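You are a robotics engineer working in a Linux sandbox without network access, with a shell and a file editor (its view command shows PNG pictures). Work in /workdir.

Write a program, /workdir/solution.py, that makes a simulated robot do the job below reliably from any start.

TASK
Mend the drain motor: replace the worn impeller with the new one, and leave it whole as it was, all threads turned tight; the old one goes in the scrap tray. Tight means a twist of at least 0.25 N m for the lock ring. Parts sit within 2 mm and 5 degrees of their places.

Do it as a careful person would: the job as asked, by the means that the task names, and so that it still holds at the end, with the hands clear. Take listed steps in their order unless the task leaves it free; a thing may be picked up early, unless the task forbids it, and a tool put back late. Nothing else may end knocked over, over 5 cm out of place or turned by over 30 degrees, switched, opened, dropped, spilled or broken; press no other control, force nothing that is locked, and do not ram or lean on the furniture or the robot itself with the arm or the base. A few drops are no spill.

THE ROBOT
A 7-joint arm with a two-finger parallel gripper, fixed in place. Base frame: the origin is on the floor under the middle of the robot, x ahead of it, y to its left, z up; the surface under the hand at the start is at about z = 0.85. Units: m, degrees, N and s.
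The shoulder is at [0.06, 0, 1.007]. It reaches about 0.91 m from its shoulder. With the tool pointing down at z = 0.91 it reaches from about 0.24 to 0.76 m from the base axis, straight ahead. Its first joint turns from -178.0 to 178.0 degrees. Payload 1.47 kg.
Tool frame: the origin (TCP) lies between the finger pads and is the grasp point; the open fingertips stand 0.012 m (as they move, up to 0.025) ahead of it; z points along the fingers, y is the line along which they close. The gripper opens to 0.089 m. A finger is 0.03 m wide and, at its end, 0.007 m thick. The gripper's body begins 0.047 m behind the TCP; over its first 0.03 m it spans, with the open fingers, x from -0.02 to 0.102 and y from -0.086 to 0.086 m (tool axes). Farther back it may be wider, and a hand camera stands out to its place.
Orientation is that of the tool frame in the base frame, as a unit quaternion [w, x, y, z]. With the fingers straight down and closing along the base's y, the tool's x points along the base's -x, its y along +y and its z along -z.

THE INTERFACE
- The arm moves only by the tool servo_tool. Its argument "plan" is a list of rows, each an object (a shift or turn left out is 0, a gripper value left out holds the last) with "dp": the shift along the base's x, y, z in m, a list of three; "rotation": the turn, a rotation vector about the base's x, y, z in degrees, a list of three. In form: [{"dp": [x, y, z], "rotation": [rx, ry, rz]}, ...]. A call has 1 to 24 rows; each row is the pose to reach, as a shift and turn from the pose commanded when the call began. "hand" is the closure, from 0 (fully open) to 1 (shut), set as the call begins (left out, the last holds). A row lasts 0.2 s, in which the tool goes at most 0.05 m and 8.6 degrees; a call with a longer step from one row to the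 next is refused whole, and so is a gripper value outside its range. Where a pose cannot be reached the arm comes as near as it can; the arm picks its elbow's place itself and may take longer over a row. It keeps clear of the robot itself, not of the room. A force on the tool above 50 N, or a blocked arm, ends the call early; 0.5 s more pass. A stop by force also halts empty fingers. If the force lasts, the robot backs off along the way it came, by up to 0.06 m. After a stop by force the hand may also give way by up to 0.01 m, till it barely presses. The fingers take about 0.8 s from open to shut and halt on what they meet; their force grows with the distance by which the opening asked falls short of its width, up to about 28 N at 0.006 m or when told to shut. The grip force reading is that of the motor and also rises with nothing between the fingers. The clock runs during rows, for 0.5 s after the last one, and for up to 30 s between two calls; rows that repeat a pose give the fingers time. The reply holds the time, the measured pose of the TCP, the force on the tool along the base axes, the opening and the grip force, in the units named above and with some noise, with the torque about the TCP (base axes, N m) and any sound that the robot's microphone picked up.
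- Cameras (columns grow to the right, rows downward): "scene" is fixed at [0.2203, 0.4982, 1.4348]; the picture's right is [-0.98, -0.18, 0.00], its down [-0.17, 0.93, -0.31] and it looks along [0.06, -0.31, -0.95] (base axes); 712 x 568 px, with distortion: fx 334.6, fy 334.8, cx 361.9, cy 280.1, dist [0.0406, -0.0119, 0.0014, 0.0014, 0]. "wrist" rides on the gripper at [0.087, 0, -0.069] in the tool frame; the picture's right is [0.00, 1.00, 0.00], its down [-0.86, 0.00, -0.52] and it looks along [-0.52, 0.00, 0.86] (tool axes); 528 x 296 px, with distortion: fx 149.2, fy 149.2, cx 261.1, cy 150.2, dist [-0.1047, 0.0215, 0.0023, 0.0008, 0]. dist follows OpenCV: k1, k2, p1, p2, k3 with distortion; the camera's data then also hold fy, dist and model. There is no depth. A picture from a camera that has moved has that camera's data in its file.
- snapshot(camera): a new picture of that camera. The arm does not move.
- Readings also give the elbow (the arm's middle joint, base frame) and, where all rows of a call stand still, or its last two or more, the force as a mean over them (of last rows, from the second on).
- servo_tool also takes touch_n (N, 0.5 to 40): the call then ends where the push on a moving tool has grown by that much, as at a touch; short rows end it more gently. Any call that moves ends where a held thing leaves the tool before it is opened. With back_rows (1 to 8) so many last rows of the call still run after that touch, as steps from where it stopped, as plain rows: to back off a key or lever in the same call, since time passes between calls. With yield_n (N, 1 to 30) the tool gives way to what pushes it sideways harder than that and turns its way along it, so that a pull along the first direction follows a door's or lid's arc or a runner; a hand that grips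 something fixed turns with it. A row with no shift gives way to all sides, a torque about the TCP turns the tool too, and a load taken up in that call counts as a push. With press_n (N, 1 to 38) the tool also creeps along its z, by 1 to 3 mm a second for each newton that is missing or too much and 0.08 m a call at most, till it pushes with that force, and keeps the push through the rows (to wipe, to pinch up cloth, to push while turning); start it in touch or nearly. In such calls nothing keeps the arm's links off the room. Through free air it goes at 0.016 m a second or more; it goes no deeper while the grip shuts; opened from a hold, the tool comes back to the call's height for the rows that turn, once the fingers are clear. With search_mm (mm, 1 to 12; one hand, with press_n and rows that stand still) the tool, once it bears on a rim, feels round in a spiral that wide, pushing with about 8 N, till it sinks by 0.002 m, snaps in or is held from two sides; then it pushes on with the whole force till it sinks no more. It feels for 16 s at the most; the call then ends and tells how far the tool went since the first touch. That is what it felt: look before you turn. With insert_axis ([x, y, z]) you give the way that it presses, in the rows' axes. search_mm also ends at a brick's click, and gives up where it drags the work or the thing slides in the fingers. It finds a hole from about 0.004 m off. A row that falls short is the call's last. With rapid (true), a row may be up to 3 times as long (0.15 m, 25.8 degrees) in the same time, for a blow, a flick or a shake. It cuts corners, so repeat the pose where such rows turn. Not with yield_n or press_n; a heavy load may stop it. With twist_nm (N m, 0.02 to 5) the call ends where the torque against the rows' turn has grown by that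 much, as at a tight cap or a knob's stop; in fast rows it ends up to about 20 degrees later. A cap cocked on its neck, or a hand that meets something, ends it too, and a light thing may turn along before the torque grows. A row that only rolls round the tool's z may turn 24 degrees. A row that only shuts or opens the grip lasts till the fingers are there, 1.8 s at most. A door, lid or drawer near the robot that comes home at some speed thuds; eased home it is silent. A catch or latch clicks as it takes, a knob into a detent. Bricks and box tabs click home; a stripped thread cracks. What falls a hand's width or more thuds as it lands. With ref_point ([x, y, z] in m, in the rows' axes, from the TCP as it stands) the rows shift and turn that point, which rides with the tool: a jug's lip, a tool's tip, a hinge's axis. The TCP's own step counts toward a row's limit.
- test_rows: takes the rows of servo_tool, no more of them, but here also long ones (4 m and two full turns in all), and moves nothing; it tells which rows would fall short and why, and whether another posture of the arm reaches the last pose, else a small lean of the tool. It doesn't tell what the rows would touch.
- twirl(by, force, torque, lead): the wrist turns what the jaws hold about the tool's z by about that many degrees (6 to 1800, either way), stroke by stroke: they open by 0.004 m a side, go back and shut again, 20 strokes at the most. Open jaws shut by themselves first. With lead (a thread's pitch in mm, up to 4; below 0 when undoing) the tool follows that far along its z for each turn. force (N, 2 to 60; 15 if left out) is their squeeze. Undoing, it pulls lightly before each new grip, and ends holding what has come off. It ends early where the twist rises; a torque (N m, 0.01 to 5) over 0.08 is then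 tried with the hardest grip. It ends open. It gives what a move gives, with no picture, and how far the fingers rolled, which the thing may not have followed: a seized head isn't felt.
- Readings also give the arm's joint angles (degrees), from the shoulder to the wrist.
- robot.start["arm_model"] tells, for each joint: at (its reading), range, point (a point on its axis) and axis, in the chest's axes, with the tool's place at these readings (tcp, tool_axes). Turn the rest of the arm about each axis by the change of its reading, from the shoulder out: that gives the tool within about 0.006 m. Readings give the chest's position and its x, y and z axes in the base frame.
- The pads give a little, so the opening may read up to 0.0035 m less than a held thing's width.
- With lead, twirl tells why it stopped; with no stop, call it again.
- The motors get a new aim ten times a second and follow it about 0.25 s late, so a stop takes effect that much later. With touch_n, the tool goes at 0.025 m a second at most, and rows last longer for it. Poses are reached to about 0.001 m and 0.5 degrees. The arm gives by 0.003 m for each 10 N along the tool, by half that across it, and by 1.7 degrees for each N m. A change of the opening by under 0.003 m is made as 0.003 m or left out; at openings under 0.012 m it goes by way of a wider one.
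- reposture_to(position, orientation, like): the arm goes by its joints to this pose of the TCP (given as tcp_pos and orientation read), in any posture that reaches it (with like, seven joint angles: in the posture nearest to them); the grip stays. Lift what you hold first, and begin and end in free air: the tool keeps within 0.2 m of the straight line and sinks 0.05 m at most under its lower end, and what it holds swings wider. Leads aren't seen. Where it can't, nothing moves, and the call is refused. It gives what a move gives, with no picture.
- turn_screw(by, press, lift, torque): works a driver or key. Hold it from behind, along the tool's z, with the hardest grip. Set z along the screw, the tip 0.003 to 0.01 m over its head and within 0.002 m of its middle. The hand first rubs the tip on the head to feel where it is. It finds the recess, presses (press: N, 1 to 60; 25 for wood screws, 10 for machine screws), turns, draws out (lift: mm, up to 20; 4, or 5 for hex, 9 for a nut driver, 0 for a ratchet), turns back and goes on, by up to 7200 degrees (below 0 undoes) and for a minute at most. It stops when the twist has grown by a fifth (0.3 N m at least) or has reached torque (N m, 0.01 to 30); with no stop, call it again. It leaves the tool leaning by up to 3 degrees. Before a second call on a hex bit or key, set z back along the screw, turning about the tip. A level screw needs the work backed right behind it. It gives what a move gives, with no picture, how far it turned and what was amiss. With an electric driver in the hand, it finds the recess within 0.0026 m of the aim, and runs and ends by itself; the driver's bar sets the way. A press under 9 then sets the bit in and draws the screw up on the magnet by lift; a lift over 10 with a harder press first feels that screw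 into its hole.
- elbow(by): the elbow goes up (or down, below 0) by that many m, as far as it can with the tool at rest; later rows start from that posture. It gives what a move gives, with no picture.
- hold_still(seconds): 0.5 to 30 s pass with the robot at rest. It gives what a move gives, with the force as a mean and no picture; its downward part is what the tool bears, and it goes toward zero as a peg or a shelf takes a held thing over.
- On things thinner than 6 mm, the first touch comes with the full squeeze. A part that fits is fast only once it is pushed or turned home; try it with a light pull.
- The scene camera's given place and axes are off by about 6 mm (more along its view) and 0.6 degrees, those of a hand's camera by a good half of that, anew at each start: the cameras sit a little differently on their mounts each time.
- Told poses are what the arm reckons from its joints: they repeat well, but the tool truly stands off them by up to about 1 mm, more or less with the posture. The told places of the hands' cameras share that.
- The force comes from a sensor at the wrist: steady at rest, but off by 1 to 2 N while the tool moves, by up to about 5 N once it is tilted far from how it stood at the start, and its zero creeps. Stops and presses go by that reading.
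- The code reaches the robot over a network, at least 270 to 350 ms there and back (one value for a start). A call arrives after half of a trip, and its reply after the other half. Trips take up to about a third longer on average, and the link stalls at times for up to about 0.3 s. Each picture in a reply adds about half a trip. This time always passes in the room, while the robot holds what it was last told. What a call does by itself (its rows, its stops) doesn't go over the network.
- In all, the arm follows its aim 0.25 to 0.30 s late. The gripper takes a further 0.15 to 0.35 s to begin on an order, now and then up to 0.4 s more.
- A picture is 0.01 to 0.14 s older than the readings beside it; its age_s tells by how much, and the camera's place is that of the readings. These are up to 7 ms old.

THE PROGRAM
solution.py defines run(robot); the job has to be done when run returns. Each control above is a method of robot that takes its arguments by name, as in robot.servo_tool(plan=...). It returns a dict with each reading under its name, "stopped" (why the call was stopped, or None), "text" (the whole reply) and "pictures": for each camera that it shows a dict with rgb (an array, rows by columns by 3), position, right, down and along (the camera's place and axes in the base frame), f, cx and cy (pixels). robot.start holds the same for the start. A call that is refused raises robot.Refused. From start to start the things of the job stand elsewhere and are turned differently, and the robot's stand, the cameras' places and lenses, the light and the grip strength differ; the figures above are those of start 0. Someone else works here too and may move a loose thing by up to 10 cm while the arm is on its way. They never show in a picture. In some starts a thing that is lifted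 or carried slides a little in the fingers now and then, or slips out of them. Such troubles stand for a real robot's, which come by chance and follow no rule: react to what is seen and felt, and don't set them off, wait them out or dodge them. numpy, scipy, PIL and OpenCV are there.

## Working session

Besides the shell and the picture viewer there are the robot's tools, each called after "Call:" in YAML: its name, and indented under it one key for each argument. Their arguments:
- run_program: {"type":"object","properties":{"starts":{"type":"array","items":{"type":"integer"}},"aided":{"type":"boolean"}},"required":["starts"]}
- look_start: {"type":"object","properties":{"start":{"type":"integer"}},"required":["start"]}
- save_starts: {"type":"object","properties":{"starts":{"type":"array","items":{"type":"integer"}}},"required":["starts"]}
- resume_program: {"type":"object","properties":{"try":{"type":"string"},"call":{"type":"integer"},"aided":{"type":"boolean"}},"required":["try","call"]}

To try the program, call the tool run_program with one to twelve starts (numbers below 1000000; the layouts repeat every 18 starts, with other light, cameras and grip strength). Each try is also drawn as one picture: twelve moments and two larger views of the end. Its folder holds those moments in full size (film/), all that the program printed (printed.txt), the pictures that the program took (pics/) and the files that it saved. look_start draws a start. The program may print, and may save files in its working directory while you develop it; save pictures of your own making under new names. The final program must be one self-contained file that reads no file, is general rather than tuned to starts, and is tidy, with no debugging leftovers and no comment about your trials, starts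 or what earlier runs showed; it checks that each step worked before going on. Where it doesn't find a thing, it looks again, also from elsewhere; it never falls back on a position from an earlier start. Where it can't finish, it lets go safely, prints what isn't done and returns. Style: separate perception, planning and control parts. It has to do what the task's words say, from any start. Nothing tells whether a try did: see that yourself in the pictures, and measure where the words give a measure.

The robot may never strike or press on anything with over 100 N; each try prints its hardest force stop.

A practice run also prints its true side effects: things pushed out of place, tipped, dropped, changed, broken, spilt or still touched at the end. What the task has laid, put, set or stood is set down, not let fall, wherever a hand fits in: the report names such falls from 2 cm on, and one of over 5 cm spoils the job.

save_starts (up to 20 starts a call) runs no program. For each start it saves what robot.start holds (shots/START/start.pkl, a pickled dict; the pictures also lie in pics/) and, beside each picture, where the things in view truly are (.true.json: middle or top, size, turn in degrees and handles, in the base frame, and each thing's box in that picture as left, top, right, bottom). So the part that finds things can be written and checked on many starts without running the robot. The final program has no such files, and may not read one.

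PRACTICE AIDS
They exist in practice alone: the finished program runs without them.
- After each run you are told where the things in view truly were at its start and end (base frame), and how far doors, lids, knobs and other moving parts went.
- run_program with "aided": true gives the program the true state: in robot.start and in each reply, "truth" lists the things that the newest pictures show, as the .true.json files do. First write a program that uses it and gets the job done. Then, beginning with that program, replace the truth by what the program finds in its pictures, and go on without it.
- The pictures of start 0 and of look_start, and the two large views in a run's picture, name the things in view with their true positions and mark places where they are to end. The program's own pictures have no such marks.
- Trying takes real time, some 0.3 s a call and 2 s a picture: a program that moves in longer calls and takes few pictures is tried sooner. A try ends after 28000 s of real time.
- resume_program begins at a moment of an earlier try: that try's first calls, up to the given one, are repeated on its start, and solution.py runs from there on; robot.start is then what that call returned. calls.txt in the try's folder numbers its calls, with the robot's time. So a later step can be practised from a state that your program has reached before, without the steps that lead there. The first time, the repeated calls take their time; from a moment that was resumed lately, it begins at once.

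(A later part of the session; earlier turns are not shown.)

Call:
run_program:
  starts: [4014,4015,4016,4017,4018,4019,4020,4021,4022]

```text
start 4014: the program ran to its end; ended at 635 s after 258 calls; force stops 0; side effects: none; picture: runs/044_start4014/film.png
truly, at the start (base frame, m): drain motor body middle [0.419, 0.479, 0.901], turned -62.0 degrees; new impeller middle [0.454, 0.348, 0.876], turned -135.0 degrees; pump cover middle [0.419, 0.479, 0.952], turned -62.0 degrees; lock ring middle [0.419, 0.479, 0.935], turned -62.0 degrees; scrap top [0.576, 0.342, 0.865], turned -44.0 degrees
truly, at the end (base frame, m): drain motor body middle [0.419, 0.48, 0.901], turned -63.0 degrees; pump cover middle [0.419, 0.48, 0.952], turned -64.0 degrees; lock ring middle [0.419, 0.48, 0.935], turned -12.0 degrees; worn impeller middle [0.577, 0.34, 0.88], turned -70.0 degrees; scrap top [0.576, 0.342, 0.865], turned -44.0 degrees; drain motor board middle [0.408, 0.503, 0.855], turned -44.0 degrees; scrap tray middle [0.576, 0.342, 0.872], turned -44.0 degrees
truly, parts that move: press ram slides from 0 (shut) to 52 (open) mm: -0 at the start, -0 to -0 on the way, -0 at the end; button press lever turns from 0 (shut) to 45 (open) degrees: -0 at the start, -0 to -0 on the way, -0 at the end; ultrasonic timer turns from 0 (shut) to 270 (open) degrees: 0 at the start, 0 to 0 on the way, 0 at the end; till key 1 slides from 0 (shut) to 3 (open) mm: -0 at the start, -0 to -0 on the way, -0 at the end
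The drain motor is mended.

start 4015: the program ran to its end; ended at 694 s after 269 calls; force stops 0; side effects: none; picture: runs/044_start4015/film.png
truly, at the start (base frame, m): drain motor body middle [0.423, 0.233, 0.901], turned -44.0 degrees; new impeller middle [0.357, 0.333, 0.876], turned 161.0 degrees; pump cover middle [0.423, 0.233, 0.952], turned -44.0 degrees; lock ring middle [0.423, 0.233, 0.935], turned -44.0 degrees; scrap top [0.573, 0.124, 0.865], turned -45.0 degrees; laundry brush middle [0.127, 0.523, 0.871], turned -35.0 degrees; leaflet middle [0.436, 0.507, 0.997], turned -45.0 degrees; drain motor board middle [0.408, 0.287, 0.855], turned -45.0 degrees; sealer arm middle [0.48, 0.586, 1.021], turned to -28.0 degrees (shut -28.0, open 0.0)
truly, at the end (base frame, m): drain motor body middle [0.424, 0.234, 0.901], turned -44.0 degrees; pump cover middle [0.424, 0.235, 0.952], turned -41.0 degrees; lock ring middle [0.424, 0.234, 0.935], turned 13.0 degrees; worn impeller middle [0.57, 0.127, 0.88], turned -42.0 degrees; scrap top [0.573, 0.124, 0.865], turned -45.0 degrees; drain motor board middle [0.408, 0.287, 0.855], turned -45.0 degrees; scrap tray middle [0.573, 0.124, 0.872], turned -45.0 degrees; leaflet middle [0.436, 0.507, 0.997], turned -45.0 degrees; button press lever middle [0.703, 0.348, 1.142], turned to -0.0 degrees (shut 0.0, open 45.0); press ram middle [0.686, 0.375, 0.998], slid to -0.0 (shut 0.0, open 0.052); sealer arm middle [0.48, 0.586, 1.021], turned to -28.0 degrees (shut -28.0, open 0.0)
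truly, parts that move: sealer arm turns from -28 (shut) to 0 (open) degrees: -28 at the start, -28 to -28 on the way, -28 at the end; button press lever turns from 0 (shut) to 45 (open) degrees: -0 at the start, -0 to -0 on the way, -0 at the end; press ram slides from 0 (shut) to 52 (open) mm: -0 at the start, -0 to -0 on the way, -0 at the end; ultrasonic timer turns from 0 (shut) to 270 (open) degrees: 0 at the start, 0 to 0 on the way, 0 at the end; print key slides from 0 (shut) to 3 (open) mm: -0 at the start, -0 to -0 on the way, -0 at the end; printer switch turns from 0 (shut) to 50 (open) degrees: -0 at the start, -0 to -0 on the way, -0 at the end
The drain motor is mended.

start 4016: the program ran to its end; ended at 743 s after 303 calls; force stops 0; side effects: none; picture: runs/044_start4016/film.png
truly, at the start (base frame, m): drain motor body middle [0.28, 0.425, 0.901], turned -31.0 degrees; new impeller middle [0.303, 0.26, 0.872], turned -83.0 degrees; pump cover middle [0.28, 0.425, 0.952], turned -31.0 degrees; lock ring middle [0.28, 0.425, 0.935], turned -31.0 degrees; worn impeller middle [0.28, 0.425, 0.938], turned -31.0 degrees; scrap top [0.523, 0.284, 0.865], turned 174.0 degrees; laundry brush middle [0.057, 0.594, 0.871], turned -35.0 degrees; leaflet middle [0.365, 0.577, 0.997], turned -45.0 degrees; laundry soap bar middle [-0.064, 0.714, 0.867], turned -30.0 degrees; drain motor board middle [0.35, 0.364, 0.855], turned -45.0 degrees; sealer arm middle [0.41, 0.657, 1.021], turned to -28.0 degrees (shut -28.0, open 0.0); print key middle [0.24, 0.834, 0.957], slid to -0.0 (shut 0.0, open 0.003)
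truly, at the end (base frame, m): drain motor body middle [0.28, 0.425, 0.901], turned -31.0 degrees; new impeller middle [0.28, 0.425, 0.938], turned -91.0 degrees; pump cover middle [0.28, 0.426, 0.952], turned -33.0 degrees; lock ring middle [0.28, 0.425, 0.935], turned 17.0 degrees; worn impeller middle [0.524, 0.263, 0.88], turned -31.0 degrees; scrap top [0.523, 0.284, 0.865], turned 174.0 degrees; drain motor board middle [0.35, 0.364, 0.855], turned -45.0 degrees; leaflet middle [0.365, 0.577, 0.997], turned -45.0 degrees; sealer arm middle [0.41, 0.657, 1.021], turned to -28.0 degrees (shut -28.0, open 0.0); scrap tray middle [0.523, 0.284, 0.872], turned 174.0 degrees; sealer heat dial middle [0.446, 0.573, 0.886], turned to 0.0 degrees (shut 0.0, open 240.0); laundry brush middle [0.057, 0.594, 0.871], turned -35.0 degrees; button press lever middle [0.632, 0.418, 1.142], turned to -0.0 degrees (shut 0.0, open 45.0); press ram middle [0.615, 0.445, 0.998], slid to -0.0 (shut 0.0, open 0.052)
truly, parts that move: sealer arm turns from -28 (shut) to 0 (open) degrees: -28 at the start, -28 to -28 on the way, -28 at the end; print key slides from 0 (shut) to 3 (open) mm: -0 at the start, -0 to -0 on the way, -0 at the end; sealer heat dial turns from 0 (shut) to 240 (open) degrees: 0 at the start, 0 to 0 on the way, 0 at the end; button press lever turns from 0 (shut) to 45 (open) degrees: -0 at the start, -0 to -0 on the way, -0 at the end; press ram slides from 0 (shut) to 52 (open) mm: -0 at the start, -0 to -0 on the way, -0 at the end; ultrasonic timer turns from 0 (shut) to 270 (open) degrees: 0 at the start, 0 to 0 on the way, 0 at the end; till key 1 slides from 0 (shut) to 3 (open) mm: -0 at the start, -0 to -0 on the way, -0 at the end; printer switch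 turns from 0 (shut) to 50 (open) degrees: -0 at the start, -0 to -0 on the way, -0 at the end
Setback: the pump cover has slid in the fingers.
The drain motor is mended.

start 4017: the program ran to its end; ended at 649 s after 255 calls; force stops 0; side effects: none; picture: runs/044_start4017/film.png
truly, at the start (base frame, m): drain motor body middle [0.347, 0.47, 0.901], turned -48.0 degrees; new impeller middle [0.266, 0.388, 0.876], turned 3.0 degrees; pump cover middle [0.347, 0.47, 0.952], turned -48.0 degrees; lock ring middle [0.347, 0.47, 0.935], turned -48.0 degrees; worn impeller middle [0.347, 0.47, 0.938], turned -48.0 degrees; scrap top [0.514, 0.271, 0.865], turned -45.0 degrees; scrap tray middle [0.514, 0.271, 0.872], turned -45.0 degrees; button blank middle [0.665, 0.057, 0.859], turned -45.0 degrees
truly, at the end (base frame, m): drain motor body middle [0.348, 0.471, 0.901], turned -48.0 degrees; new impeller middle [0.348, 0.471, 0.938], turned 17.0 degrees; pump cover middle [0.348, 0.471, 0.952], turned -48.0 degrees; lock ring middle [0.348, 0.471, 0.935], turned 8.0 degrees; worn impeller middle [0.516, 0.269, 0.88], turned -50.0 degrees; scrap top [0.514, 0.271, 0.865], turned -45.0 degrees; drain motor board middle [0.35, 0.435, 0.855], turned -45.0 degrees; scrap tray middle [0.514, 0.271, 0.872], turned -45.0 degrees; leaflet middle [0.365, 0.648, 0.997], turned -45.0 degrees; sealer arm middle [0.41, 0.727, 1.021], turned to -28.0 degrees (shut -28.0, open 0.0)
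truly, parts that move: button press lever turns from 0 (shut) to 45 (open) degrees: -0 at the start, -0 to -0 on the way, -0 at the end; press ram slides from 0 (shut) to 52 (open) mm: -0 at the start, -0 to -0 on the way, -0 at the end; sealer arm turns from -28 (shut) to 0 (open) degrees: -28 at the start, -28 to -28 on the way, -28 at the end; ultrasonic timer turns from 0 (shut) to 270 (open) degrees: 0 at the start, 0 to 0 on the way, 0 at the end; print key slides from 0 (shut) to 3 (open) mm: -0 at the start, -0 to -0 on the way, -0 at the end
The drain motor is mended.

start 4018: the program ran to its end; ended at 1634 s after 511 calls; force stops 0; side effects: none; picture: runs/044_start4018/film.png
truly, at the start (base frame, m): drain motor body middle [0.4, 0.369, 0.901], turned -53.0 degrees; new impeller middle [0.512, 0.133, 0.876], turned -90.0 degrees; pump cover middle [0.4, 0.369, 0.952], turned -53.0 degrees; lock ring middle [0.4, 0.369, 0.935], turned -53.0 degrees; scrap top [0.613, 0.258, 0.865], turned -39.0 degrees
truly, at the end (base frame, m): drain motor body middle [0.4, 0.37, 0.901], turned -53.0 degrees; pump cover middle [0.4, 0.37, 0.952], turned -53.0 degrees; lock ring middle [0.4, 0.37, 0.935], turned 4.0 degrees; worn impeller middle [0.6, 0.239, 0.88], turned -45.0 degrees; scrap top [0.613, 0.258, 0.865], turned -39.0 degrees; drain motor board middle [0.444, 0.326, 0.855], turned -43.0 degrees; leaflet middle [0.471, 0.542, 0.997], turned -45.0 degrees; scrap tray middle [0.613, 0.258, 0.872], turned -39.0 degrees; laundry brush middle [0.163, 0.559, 0.871], turned -35.0 degrees; sealer arm middle [0.516, 0.621, 1.021], turned to -28.0 degrees (shut -28.0, open 0.0)
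truly, parts that move: sealer arm turns from -28 (shut) to 0 (open) degrees: -28 at the start, -28 to -28 on the way, -28 at the end; button press lever turns from 0 (shut) to 45 (open) degrees: -0 at the start, -0 to -0 on the way, -0 at the end; press ram slides from 0 (shut) to 52 (open) mm: -0 at the start, -0 to -0 on the way, -0 at the end; ultrasonic timer turns from 0 (shut) to 270 (open) degrees: 0 at the start, 0 to 0 on the way, 0 at the end; printer switch turns from 0 (shut) to 50 (open) degrees: -0 at the start, -0 to -0 on the way, -0 at the end; print key slides from 0 (shut) to 3 (open) mm: -0 at the start, -0 to -0 on the way, -0 at the end; laundry scale tare button slides from 0 (shut) to 2 (open) mm: -0 at the start, -0 to -0 on the way, -0 at the end
Setback: the new impeller slipped out of the fingers.
Setback: the new impeller is not to be seen.
Setback: the new impeller is not to be seen.
Setback: the new impeller is not to be seen.
Setback: the new impeller is not to be seen.
Setback: the new impeller is not to be seen.
The drain motor is mended.

start 4019: the program ran to its end; ended at 699 s after 286 calls; force stops 0; side effects: none; picture: runs/044_start4019/film.png
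truly, at the start (base frame, m): drain motor body middle [0.381, 0.421, 0.901], turned -35.0 degrees; new impeller middle [0.433, 0.296, 0.876], turned -89.0 degrees; pump cover middle [0.381, 0.421, 0.952], turned -35.0 degrees; lock ring middle [0.381, 0.421, 0.935], turned -35.0 degrees; scrap top [0.505, 0.193, 0.865], turned -100.0 degrees; drain motor board middle [0.385, 0.4, 0.855], turned -45.0 degrees; leaflet middle [0.4, 0.613, 0.997], turned -45.0 degrees; laundry brush middle [0.092, 0.629, 0.871], turned -35.0 degrees; scrap tray middle [0.505, 0.193, 0.872], turned -100.0 degrees
truly, at the end (base frame, m): drain motor body middle [0.381, 0.422, 0.901], turned -35.0 degrees; pump cover middle [0.381, 0.422, 0.952], turned -85.0 degrees; lock ring middle [0.381, 0.422, 0.935], turned 16.0 degrees; worn impeller middle [0.506, 0.193, 0.88], turned -42.0 degrees; scrap top [0.505, 0.193, 0.865], turned -100.0 degrees; drain motor board middle [0.385, 0.4, 0.855], turned -45.0 degrees; scrap tray middle [0.505, 0.193, 0.872], turned -100.0 degrees; leaflet middle [0.4, 0.613, 0.997], turned -45.0 degrees; button press lever middle [0.668, 0.454, 1.142], turned to -0.0 degrees (shut 0.0, open 45.0); press ram middle [0.65, 0.481, 0.998], slid to -0.0 (shut 0.0, open 0.052); sealer arm middle [0.445, 0.692, 1.021], turned to -28.0 degrees (shut -28.0, open 0.0)
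truly, parts that move: button press lever turns from 0 (shut) to 45 (open) degrees: -0 at the start, -0 to -0 on the way, -0 at the end; press ram slides from 0 (shut) to 52 (open) mm: -0 at the start, -0 to -0 on the way, -0 at the end; sealer arm turns from -28 (shut) to 0 (open) degrees: -28 at the start, -28 to -28 on the way, -28 at the end; ultrasonic timer turns from 0 (shut) to 270 (open) degrees: 0 at the start, 0 to 0 on the way, 0 at the end; laundry scale tare button slides from 0 (shut) to 2 (open) mm: -0 at the start, -0 to -0 on the way, -0 at the end
Setback: the pump cover slipped out of the fingers.
The drain motor is mended.

start 4020: the program ran to its end; ended at 676 s after 260 calls; force stops 0; side effects: none; picture: runs/044_start4020/film.png
truly, at the start (base frame, m): drain motor body middle [0.381, 0.378, 0.901], turned -66.0 degrees; new impeller middle [0.472, 0.286, 0.876], turned 59.0 degrees; pump cover middle [0.381, 0.378, 0.952], turned -66.0 degrees; lock ring middle [0.381, 0.378, 0.935], turned -66.0 degrees; scrap top [0.534, 0.23, 0.865], turned -47.0 degrees; scrap tray middle [0.534, 0.23, 0.872], turned -47.0 degrees; drain motor board middle [0.374, 0.398, 0.855], turned -47.0 degrees
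truly, at the end (base frame, m): drain motor body middle [0.381, 0.379, 0.901], turned -66.0 degrees; pump cover middle [0.381, 0.379, 0.952], turned -70.0 degrees; lock ring middle [0.381, 0.379, 0.935], turned -13.0 degrees; worn impeller middle [0.533, 0.229, 0.88], turned -70.0 degrees; scrap top [0.534, 0.23, 0.865], turned -47.0 degrees; drain motor board middle [0.374, 0.399, 0.855], turned -47.0 degrees; scrap tray middle [0.534, 0.23, 0.872], turned -47.0 degrees; leaflet middle [0.436, 0.648, 0.997], turned -45.0 degrees; button press lever middle [0.703, 0.489, 1.142], turned to -0.0 degrees (shut 0.0, open 45.0)
truly, parts that move: button press lever turns from 0 (shut) to 45 (open) degrees: -0 at the start, -0 to -0 on the way, -0 at the end; press ram slides from 0 (shut) to 52 (open) mm: -0 at the start, -0 to -0 on the way, -0 at the end; sealer arm turns from -28 (shut) to 0 (open) degrees: -28 at the start, -28 to -28 on the way, -28 at the end; ultrasonic timer turns from 0 (shut) to 270 (open) degrees: 0 at the start, 0 to 0 on the way, 0 at the end; print key slides from 0 (shut) to 3 (open) mm: -0 at the start, -0 to -0 on the way, -0 at the end
The drain motor is mended.

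start 4021: the program ran to its end; ended at 652 s after 253 calls; force stops 0; side effects: none; picture: runs/044_start4021/film.png
truly, at the start (base frame, m): drain motor body middle [0.32, 0.45, 0.901], turned -35.0 degrees; new impeller middle [0.367, 0.27, 0.876], turned -3.0 degrees; pump cover middle [0.32, 0.45, 0.952], turned -35.0 degrees; lock ring middle [0.32, 0.45, 0.935], turned -35.0 degrees; worn impeller middle [0.32, 0.45, 0.938], turned -35.0 degrees; scrap top [0.481, 0.217, 0.865], turned 144.0 degrees; drain motor board middle [0.358, 0.386, 0.855], turned -46.0 degrees; scrap tray middle [0.481, 0.217, 0.872], turned 144.0 degrees; button press lever middle [0.668, 0.454, 1.142], turned to -0.0 degrees (shut 0.0, open 45.0); leaflet middle [0.401, 0.613, 0.997], turned -45.0 degrees; press ram middle [0.651, 0.481, 0.998], slid to -0.0 (shut 0.0, open 0.052)
truly, at the end (base frame, m): drain motor body middle [0.32, 0.451, 0.901], turned -35.0 degrees; new impeller middle [0.32, 0.451, 0.938], turned 27.0 degrees; pump cover middle [0.321, 0.451, 0.952], turned -37.0 degrees; lock ring middle [0.32, 0.451, 0.935], turned 15.0 degrees; worn impeller middle [0.482, 0.216, 0.88], turned -32.0 degrees; scrap top [0.481, 0.217, 0.865], turned 144.0 degrees; drain motor board middle [0.359, 0.386, 0.855], turned -46.0 degrees; leaflet middle [0.401, 0.613, 0.997], turned -45.0 degrees; scrap tray middle [0.481, 0.217, 0.872], turned 144.0 degrees; laundry brush middle [0.092, 0.629, 0.871], turned -35.0 degrees; sealer arm middle [0.445, 0.692, 1.021], turned to -28.0 degrees (shut -28.0, open 0.0); button press lever middle [0.668, 0.454, 1.142], turned to -0.0 degrees (shut 0.0, open 45.0); press ram middle [0.651, 0.481, 0.998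], slid to -0.0 (shut 0.0, open 0.052)
truly, parts that move: button press lever turns from 0 (shut) to 45 (open) degrees: -0 at the start, -0 to -0 on the way, -0 at the end; press ram slides from 0 (shut) to 52 (open) mm: -0 at the start, -0 to -0 on the way, -0 at the end; sealer arm turns from -28 (shut) to 0 (open) degrees: -28 at the start, -28 to -28 on the way, -28 at the end; ultrasonic timer turns from 0 (shut) to 270 (open) degrees: 0 at the start, 0 to 0 on the way, 0 at the end; printer switch turns from 0 (shut) to 50 (open) degrees: -0 at the start, -0 to -0 on the way, -0 at the end; laundry scale tare button slides from 0 (shut) to 2 (open) mm: -0 at the start, -0 to -0 on the way, -0 at the end
The drain motor is mended.

start 4022: the program ran to its end; ended at 710 s after 276 calls; force stops 0; side effects: none; picture: runs/044_start4022/film.png
truly, at the start (base frame, m): drain motor body middle [0.411, 0.403, 0.901], turned -50.0 degrees; new impeller middle [0.554, 0.355, 0.876], turned 15.0 degrees; pump cover middle [0.411, 0.403, 0.952], turned -50.0 degrees; lock ring middle [0.411, 0.403, 0.935], turned -50.0 degrees; scrap top [0.561, 0.253, 0.865], turned -46.0 degrees; scrap tray middle [0.561, 0.253, 0.872], turned -46.0 degrees; drain motor board middle [0.401, 0.422, 0.855], turned -46.0 degrees; button press lever middle [0.703, 0.489, 1.142], turned to -0.0 degrees (shut 0.0, open 45.0); press ram middle [0.686, 0.516, 0.998], slid to -0.0 (shut 0.0, open 0.052)
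truly, at the end (base frame, m): drain motor body middle [0.411, 0.404, 0.901], turned -50.0 degrees; pump cover middle [0.41, 0.404, 0.952], turned -50.0 degrees; lock ring middle [0.411, 0.404, 0.935], turned -42.0 degrees; worn impeller middle [0.558, 0.255, 0.88], turned -49.0 degrees; scrap top [0.561, 0.254, 0.865], turned -46.0 degrees; drain motor board middle [0.401, 0.422, 0.855], turned -46.0 degrees; scrap tray middle [0.561, 0.254, 0.872], turned -46.0 degrees; leaflet middle [0.436, 0.648, 0.997], turned -45.0 degrees; button press lever middle [0.703, 0.489, 1.142], turned to -0.0 degrees (shut 0.0, open 45.0)
truly, parts that move: button press lever turns from 0 (shut) to 45 (open) degrees: -0 at the start, -0 to -0 on the way, -0 at the end; press ram slides from 0 (shut) to 52 (open) mm: -0 at the start, -0 to -0 on the way, -0 at the end; sealer arm turns from -28 (shut) to 0 (open) degrees: -28 at the start, -28 to -28 on the way, -28 at the end; ultrasonic timer turns from 0 (shut) to 270 (open) degrees: 0 at the start, 0 to 0 on the way, 0 at the end
Setback: the lock ring has moved.
The drain motor is mended.
```

Call:
run_program:
  starts: [4023,4024,4025,4026,4027,4028,4029,4030,4031]

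```text
start 4023: the program ran to its end; ended at 640 s after 253 calls; force stops 0; side effects: none; picture: runs/045_start4023/film.png
truly, at the start (base frame, m): drain motor body middle [0.324, 0.372, 0.901], turned -59.0 degrees; new impeller middle [0.289, 0.496, 0.876], turned -131.0 degrees; pump cover middle [0.324, 0.372, 0.952], turned -59.0 degrees; lock ring middle [0.324, 0.372, 0.935], turned -59.0 degrees; worn impeller middle [0.324, 0.372, 0.938], turned -59.0 degrees; scrap top [0.479, 0.236, 0.865], turned -45.0 degrees; drain motor board middle [0.315, 0.4, 0.855], turned -45.0 degrees; leaflet middle [0.33, 0.613, 0.997], turned -45.0 degrees; scrap tray middle [0.479, 0.236, 0.872], turned -45.0 degrees; button press lever middle [0.597, 0.454, 1.142], turned to -0.0 degrees (shut 0.0, open 45.0); sealer arm middle [0.374, 0.692, 1.021], turned to -28.0 degrees (shut -28.0, open 0.0); press ram middle [0.58, 0.481, 0.998], slid to -0.0 (shut 0.0, open 0.052); laundry brush middle [0.021, 0.629, 0.871], turned -35.0 degrees
truly, at the end (base frame, m): drain motor body middle [0.324, 0.373, 0.901], turned -60.0 degrees; new impeller middle [0.324, 0.373, 0.938], turned -117.0 degrees; pump cover middle [0.325, 0.374, 0.952], turned -56.0 degrees; lock ring middle [0.324, 0.373, 0.935], turned -6.0 degrees; worn impeller middle [0.48, 0.234, 0.88], turned -60.0 degrees; scrap top [0.479, 0.236, 0.865], turned -45.0 degrees; drain motor board middle [0.315, 0.4, 0.855], turned -45.0 degrees; scrap tray middle [0.479, 0.236, 0.872], turned -45.0 degrees; leaflet middle [0.33, 0.613, 0.997], turned -45.0 degrees; button press lever middle [0.597, 0.454, 1.142], turned to -0.0 degrees (shut 0.0, open 45.0); press ram middle [0.58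, 0.481, 0.998], slid to -0.0 (shut 0.0, open 0.052); sealer arm middle [0.374, 0.692, 1.021], turned to -28.0 degrees (shut -28.0, open 0.0)
truly, parts that move: button press lever turns from 0 (shut) to 45 (open) degrees: -0 at the start, -0 to -0 on the way, -0 at the end; sealer arm turns from -28 (shut) to 0 (open) degrees: -28 at the start, -28 to -28 on the way, -28 at the end; press ram slides from 0 (shut) to 52 (open) mm: -0 at the start, -0 to -0 on the way, -0 at the end; ultrasonic timer turns from 0 (shut) to 270 (open) degrees: 0 at the start, 0 to 0 on the way, 0 at the end
The drain motor is mended.

start 4024: the program ran to its end; ended at 633 s after 254 calls; force stops 0; side effects: none; picture: runs/045_start4024/film.png
truly, at the start (base frame, m): drain motor body middle [0.306, 0.512, 0.901], turned -48.0 degrees; new impeller middle [0.373, 0.338, 0.876], turned -41.0 degrees; pump cover middle [0.306, 0.512, 0.952], turned -48.0 degrees; lock ring middle [0.306, 0.512, 0.935], turned -48.0 degrees; worn impeller middle [0.306, 0.512, 0.938], turned -48.0 degrees; scrap top [0.536, 0.303, 0.865], turned -46.0 degrees; scrap tray middle [0.536, 0.303, 0.872], turned -46.0 degrees; button press lever middle [0.668, 0.525, 1.142], turned to -0.0 degrees (shut 0.0, open 45.0); drain motor board middle [0.374, 0.469, 0.855], turned -46.0 degrees
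truly, at the end (base frame, m): drain motor body middle [0.305, 0.512, 0.901], turned -48.0 degrees; new impeller middle [0.305, 0.512, 0.938], turned -47.0 degrees; pump cover middle [0.305, 0.512, 0.952], turned -48.0 degrees; lock ring middle [0.305, 0.512, 0.935], turned 5.0 degrees; worn impeller middle [0.537, 0.302, 0.88], turned -50.0 degrees; scrap top [0.536, 0.303, 0.865], turned -46.0 degrees; drain motor board middle [0.374, 0.469, 0.855], turned -46.0 degrees; scrap tray middle [0.536, 0.303, 0.872], turned -46.0 degrees; leaflet middle [0.4, 0.684, 0.997], turned -45.0 degrees
truly, parts that move: button press lever turns from 0 (shut) to 45 (open) degrees: -0 at the start, -0 to -0 on the way, -0 at the end; sealer arm turns from -28 (shut) to 0 (open) degrees: -28 at the start, -28 to -28 on the way, -28 at the end; press ram slides from 0 (shut) to 52 (open) mm: -0 at the start, -0 to -0 on the way, -0 at the end; ultrasonic timer turns from 0 (shut) to 270 (open) degrees: 0 at the start, 0 to 0 on the way, 0 at the end
The drain motor is mended.

start 4025: the program ran to its end; ended at 680 s after 261 calls; force stops 0; side effects: none; picture: runs/045_start4025/film.png
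truly, at the start (base frame, m): drain motor body middle [0.405, 0.413, 0.901], turned -41.0 degrees; new impeller middle [0.537, 0.318, 0.876], turned 73.0 degrees; pump cover middle [0.405, 0.413, 0.952], turned -41.0 degrees; lock ring middle [0.405, 0.413, 0.935], turned -41.0 degrees; worn impeller middle [0.405, 0.413, 0.938], turned -41.0 degrees; scrap top [0.489, 0.207, 0.865], turned 171.0 degrees; laundry brush middle [0.162, 0.559, 0.871], turned -35.0 degrees; laundry soap bar middle [0.042, 0.679, 0.867], turned -30.0 degrees
truly, at the end (base frame, m): drain motor body middle [0.405, 0.413, 0.901], turned -41.0 degrees; new impeller middle [0.406, 0.413, 0.938], turned 76.0 degrees; pump cover middle [0.406, 0.414, 0.952], turned -42.0 degrees; lock ring middle [0.405, 0.413, 0.935], turned 5.0 degrees; worn impeller middle [0.491, 0.207, 0.88], turned -41.0 degrees; scrap top [0.488, 0.208, 0.865], turned 171.0 degrees; drain motor board middle [0.456, 0.329, 0.855], turned -45.0 degrees; scrap tray middle [0.488, 0.208, 0.872], turned 171.0 degrees; leaflet middle [0.471, 0.542, 0.997], turned -45.0 degrees; laundry brush middle [0.162, 0.559, 0.871], turned -35.0 degrees
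truly, parts that move: ultrasonic timer turns from 0 (shut) to 270 (open) degrees: 0 at the start, 0 to 0 on the way, 0 at the end; printer switch turns from 0 (shut) to 50 (open) degrees: -0 at the start, -0 to -0 on the way, -0 at the end; button press lever turns from 0 (shut) to 45 (open) degrees: -0 at the start, -0 to -0 on the way, -0 at the end; press ram slides from 0 (shut) to 52 (open) mm: -0 at the start, -0 to -0 on the way, -0 at the end
The drain motor is mended.

start 4026: the program ran to its end; ended at 668 s after 265 calls; force stops 0; side effects: none; picture: runs/045_start4026/film.png
truly, at the start (base frame, m): drain motor body middle [0.505, 0.315, 0.901], turned -50.0 degrees; new impeller middle [0.514, 0.166, 0.876], turned 19.0 degrees; pump cover middle [0.505, 0.315, 0.952], turned -50.0 degrees; lock ring middle [0.505, 0.315, 0.935], turned -50.0 degrees; scrap top [0.634, 0.197, 0.865], turned 169.0 degrees
truly, at the end (base frame, m): drain motor body middle [0.505, 0.316, 0.901], turned -50.0 degrees; pump cover middle [0.505, 0.317, 0.952], turned -51.0 degrees; lock ring middle [0.505, 0.316, 0.935], turned 7.0 degrees; worn impeller middle [0.637, 0.197, 0.88], turned -42.0 degrees; scrap top [0.634, 0.198, 0.865], turned 169.0 degrees; drain motor board middle [0.456, 0.329, 0.855], turned -45.0 degrees; leaflet middle [0.471, 0.542, 0.997], turned -45.0 degrees; scrap tray middle [0.634, 0.198, 0.872], turned 169.0 degrees; button press lever middle [0.738, 0.383, 1.142], turned to -0.0 degrees (shut 0.0, open 45.0); press ram middle [0.721, 0.41, 0.998], slid to -0.0 (shut 0.0, open 0.052); sealer arm middle [0.516, 0.621, 1.021], turned to -28.0 degrees (shut -28.0, open 0.0)
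truly, parts that move: button press lever turns from 0 (shut) to 45 (open) degrees: -0 at the start, -0 to -0 on the way, -0 at the end; press ram slides from 0 (shut) to 52 (open) mm: -0 at the start, -0 to -0 on the way, -0 at the end; sealer arm turns from -28 (shut) to 0 (open) degrees: -28 at the start, -28 to -28 on the way, -28 at the end; ultrasonic timer turns from 0 (shut) to 270 (open) degrees: 0 at the start, 0 to 0 on the way, 0 at the end; sealer heat dial turns from 0 (shut) to 240 (open) degrees: 0 at the start, 0 to 0 on the way, 0 at the end; till key 1 slides from 0 (shut) to 3 (open) mm: -0 at the start, -0 to -0 on the way, -0 at the end
The drain motor is mended.

start 4027: the program ran to its end; ended at 702 s after 272 calls; force stops 0; side effects: none; picture: runs/045_start4027/film.png
truly, at the start (base frame, m): drain motor body middle [0.456, 0.459, 0.901], turned -67.0 degrees; new impeller middle [0.633, 0.357, 0.876], turned 107.0 degrees; pump cover middle [0.456, 0.459, 0.952], turned -67.0 degrees; lock ring middle [0.456, 0.459, 0.935], turned -67.0 degrees; scrap top [0.65, 0.267, 0.865], turned -45.0 degrees; scrap tray middle [0.65, 0.267, 0.872], turned -45.0 degrees
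truly, at the end (base frame, m): drain motor body middle [0.456, 0.459, 0.901], turned -68.0 degrees; pump cover middle [0.456, 0.46, 0.952], turned -67.0 degrees; lock ring middle [0.456, 0.459, 0.935], turned -19.0 degrees; worn impeller middle [0.651, 0.266, 0.88], turned -70.0 degrees; scrap top [0.65, 0.268, 0.865], turned -45.0 degrees; drain motor board middle [0.487, 0.433, 0.855], turned -45.0 degrees; scrap tray middle [0.65, 0.268, 0.872], turned -45.0 degrees; leaflet middle [0.506, 0.648, 0.997], turned -45.0 degrees
truly, parts that move: sealer arm turns from -28 (shut) to 0 (open) degrees: -28 at the start, -28 to -28 on the way, -28 at the end; press ram slides from 0 (shut) to 52 (open) mm: -0 at the start, -0 to -0 on the way, -0 at the end; button press lever turns from 0 (shut) to 45 (open) degrees: -0 at the start, -0 to -0 on the way, -0 at the end; ultrasonic timer turns from 0 (shut) to 270 (open) degrees: 0 at the start, 0 to 0 on the way, 0 at the end; print key slides from 0 (shut) to 3 (open) mm: -0 at the start, -0 to -0 on the way, -0 at the end
The drain motor is mended.

start 4028: the program ran to its end; ended at 651 s after 254 calls; force stops 0; side effects: none; picture: runs/045_start4028/film.png
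truly, at the start (base frame, m): drain motor body middle [0.323, 0.345, 0.901], turned -37.0 degrees; new impeller middle [0.471, 0.277, 0.876], turned -120.0 degrees; pump cover middle [0.323, 0.345, 0.952], turned -37.0 degrees; lock ring middle [0.323, 0.345, 0.935], turned -37.0 degrees; scrap top [0.511, 0.188, 0.865], turned 133.0 degrees; laundry brush middle [0.057, 0.594, 0.871], turned -35.0 degrees; leaflet middle [0.365, 0.577, 0.997], turned -45.0 degrees; drain motor board middle [0.338, 0.354, 0.855], turned -46.0 degrees; sealer arm middle [0.41, 0.657, 1.021], turned to -28.0 degrees (shut -28.0, open 0.0)
truly, at the end (base frame, m): drain motor body middle [0.323, 0.345, 0.901], turned -37.0 degrees; pump cover middle [0.323, 0.345, 0.952], turned -40.0 degrees; lock ring middle [0.323, 0.345, 0.935], turned 9.0 degrees; worn impeller middle [0.509, 0.189, 0.88], turned -41.0 degrees; scrap top [0.511, 0.188, 0.865], turned 133.0 degrees; drain motor board middle [0.338, 0.354, 0.855], turned -46.0 degrees; leaflet middle [0.365, 0.577, 0.997], turned -45.0 degrees; scrap tray middle [0.511, 0.188, 0.872], turned 133.0 degrees; button press lever middle [0.632, 0.418, 1.142], turned to -0.0 degrees (shut 0.0, open 45.0); press ram middle [0.615, 0.445, 0.998], slid to -0.0 (shut 0.0, open 0.052); sealer arm middle [0.41, 0.657, 1.021], turned to -28.0 degrees (shut -28.0, open 0.0); sealer heat dial middle [0.446, 0.573, 0.886], turned to 0.0 degrees (shut 0.0, open 240.0)
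truly, parts that move: sealer arm turns from -28 (shut) to 0 (open) degrees: -28 at the start, -28 to -28 on the way, -28 at the end; button press lever turns from 0 (shut) to 45 (open) degrees: -0 at the start, -0 to -0 on the way, -0 at the end; press ram slides from 0 (shut) to 52 (open) mm: -0 at the start, -0 to -0 on the way, -0 at the end; sealer heat dial turns from 0 (shut) to 240 (open) degrees: 0 at the start, 0 to 0 on the way, 0 at the end; ultrasonic timer turns from 0 (shut) to 270 (open) degrees: 0 at the start, 0 to 0 on the way, 0 at the end
The drain motor is mended.

start 4029: the program ran to its end; ended at 888 s after 342 calls; force stops 0; side effects: none; picture: runs/045_start4029/film.png
truly, at the start (base frame, m): drain motor body middle [0.468, 0.459, 0.901], turned -37.0 degrees; new impeller middle [0.423, 0.35, 0.871], turned -35.0 degrees; pump cover middle [0.468, 0.459, 0.952], turned -37.0 degrees; lock ring middle [0.468, 0.459, 0.935], turned -37.0 degrees; scrap top [0.655, 0.271, 0.865], turned -45.0 degrees; laundry brush middle [0.198, 0.665, 0.871], turned -35.0 degrees; drain motor board middle [0.491, 0.435, 0.855], turned -45.0 degrees
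truly, at the end (base frame, m): drain motor body middle [0.468, 0.459, 0.901], turned -37.0 degrees; pump cover middle [0.468, 0.459, 0.952], turned -40.0 degrees; lock ring middle [0.468, 0.459, 0.935], turned 16.0 degrees; worn impeller middle [0.652, 0.273, 0.88], turned -43.0 degrees; scrap top [0.655, 0.271, 0.865], turned -45.0 degrees; drain motor board middle [0.491, 0.435, 0.855], turned -45.0 degrees; scrap tray middle [0.655, 0.271, 0.872], turned -45.0 degrees; leaflet middle [0.507, 0.648, 0.997], turned -45.0 degrees
truly, parts that move: sealer arm turns from -28 (shut) to 0 (open) degrees: -28 at the start, -28 to -28 on the way, -28 at the end; press ram slides from 0 (shut) to 52 (open) mm: -0 at the start, -0 to -0 on the way, -0 at the end; button press lever turns from 0 (shut) to 45 (open) degrees: -0 at the start, -0 to -0 on the way, -0 at the end; ultrasonic timer turns from 0 (shut) to 270 (open) degrees: 0 at the start, 0 to 0 on the way, 0 at the end
Setback: the worn impeller slipped out of the fingers.
Setback: the pump cover has slid in the fingers.
The drain motor is mended.

start 4030: the program ran to its end; ended at 636 s after 254 calls; force stops 0; side effects: none; picture: runs/045_start4030/film.png
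truly, at the start (base frame, m): drain motor body middle [0.399, 0.344, 0.901], turned -49.0 degrees; new impeller middle [0.526, 0.219, 0.876], turned 27.0 degrees; pump cover middle [0.399, 0.344, 0.952], turned -49.0 degrees; lock ring middle [0.399, 0.344, 0.935], turned -49.0 degrees; worn impeller middle [0.399, 0.344, 0.938], turned -49.0 degrees; scrap top [0.612, 0.155, 0.865], turned -41.0 degrees; scrap tray middle [0.612, 0.155, 0.872], turned -41.0 degrees; drain motor board middle [0.436, 0.307, 0.855], turned -41.0 degrees
truly, at the end (base frame, m): drain motor body middle [0.399, 0.345, 0.901], turned -49.0 degrees; new impeller middle [0.399, 0.345, 0.938], turned 11.0 degrees; pump cover middle [0.399, 0.345, 0.952], turned -53.0 degrees; lock ring middle [0.399, 0.345, 0.935], turned -2.0 degrees; worn impeller middle [0.613, 0.155, 0.88], turned -40.0 degrees; scrap top [0.612, 0.156, 0.865], turned -41.0 degrees; drain motor board middle [0.436, 0.308, 0.855], turned -41.0 degrees; leaflet middle [0.507, 0.577, 0.997], turned -45.0 degrees; scrap tray middle [0.612, 0.156, 0.872], turned -41.0 degrees; laundry brush middle [0.198, 0.594, 0.871], turned -35.0 degrees
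truly, parts that move: press ram slides from 0 (shut) to 52 (open) mm: -0 at the start, -0 to -0 on the way, -0 at the end; button press lever turns from 0 (shut) to 45 (open) degrees: -0 at the start, -0 to -0 on the way, -0 at the end; ultrasonic timer turns from 0 (shut) to 270 (open) degrees: 0 at the start, 0 to 0 on the way, 0 at the end; printer switch turns from 0 (shut) to 50 (open) degrees: -0 at the start, -0 to -0 on the way, -0 at the end; laundry scale tare button slides from 0 (shut) to 2 (open) mm: -0 at the start, -0 to -0 on the way, -0 at the end
The drain motor is mended.

start 4031: the program ran to its end; ended at 648 s after 257 calls; force stops 0; side effects: none; picture: runs/045_start4031/film.png
truly, at the start (base frame, m): drain motor body middle [0.369, 0.35, 0.901], turned -49.0 degrees; new impeller middle [0.455, 0.277, 0.876], turned 70.0 degrees; pump cover middle [0.369, 0.35, 0.952], turned -49.0 degrees; lock ring middle [0.369, 0.35, 0.935], turned -49.0 degrees; scrap top [0.487, 0.168, 0.865], turned 49.0 degrees; leaflet middle [0.365, 0.578, 0.997], turned -45.0 degrees; laundry brush middle [0.056, 0.594, 0.871], turned -35.0 degrees; sealer arm middle [0.41, 0.657, 1.021], turned to -28.0 degrees (shut -28.0, open 0.0); drain motor board middle [0.35, 0.364, 0.855], turned -45.0 degrees
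truly, at the end (base frame, m): drain motor body middle [0.369, 0.352, 0.901], turned -49.0 degrees; pump cover middle [0.37, 0.352, 0.952], turned -48.0 degrees; lock ring middle [0.369, 0.352, 0.935], turned -1.0 degrees; worn impeller middle [0.486, 0.172, 0.88], turned -49.0 degrees; scrap top [0.487, 0.168, 0.865], turned 49.0 degrees; drain motor board middle [0.35, 0.365, 0.855], turned -45.0 degrees; scrap tray middle [0.487, 0.168, 0.872], turned 49.0 degrees; leaflet middle [0.365, 0.578, 0.997], turned -45.0 degrees; button press lever middle [0.632, 0.419, 1.142], turned to -0.0 degrees (shut 0.0, open 45.0); press ram middle [0.615, 0.446, 0.998], slid to -0.0 (shut 0.0, open 0.052); sealer arm middle [0.41, 0.657, 1.021], turned to -28.0 degrees (shut -28.0, open 0.0)
truly, parts that move: sealer arm turns from -28 (shut) to 0 (open) degrees: -28 at the start, -28 to -28 on the way, -28 at the end; button press lever turns from 0 (shut) to 45 (open) degrees: -0 at the start, -0 to -0 on the way, -0 at the end; press ram slides from 0 (shut) to 52 (open) mm: -0 at the start, -0 to -0 on the way, -0 at the end; ultrasonic timer turns from 0 (shut) to 270 (open) degrees: 0 at the start, 0 to 0 on the way, 0 at the end; print key slides from 0 (shut) to 3 (open) mm: -0 at the start, -0 to -0 on the way, -0 at the end
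The drain motor is mended.
```

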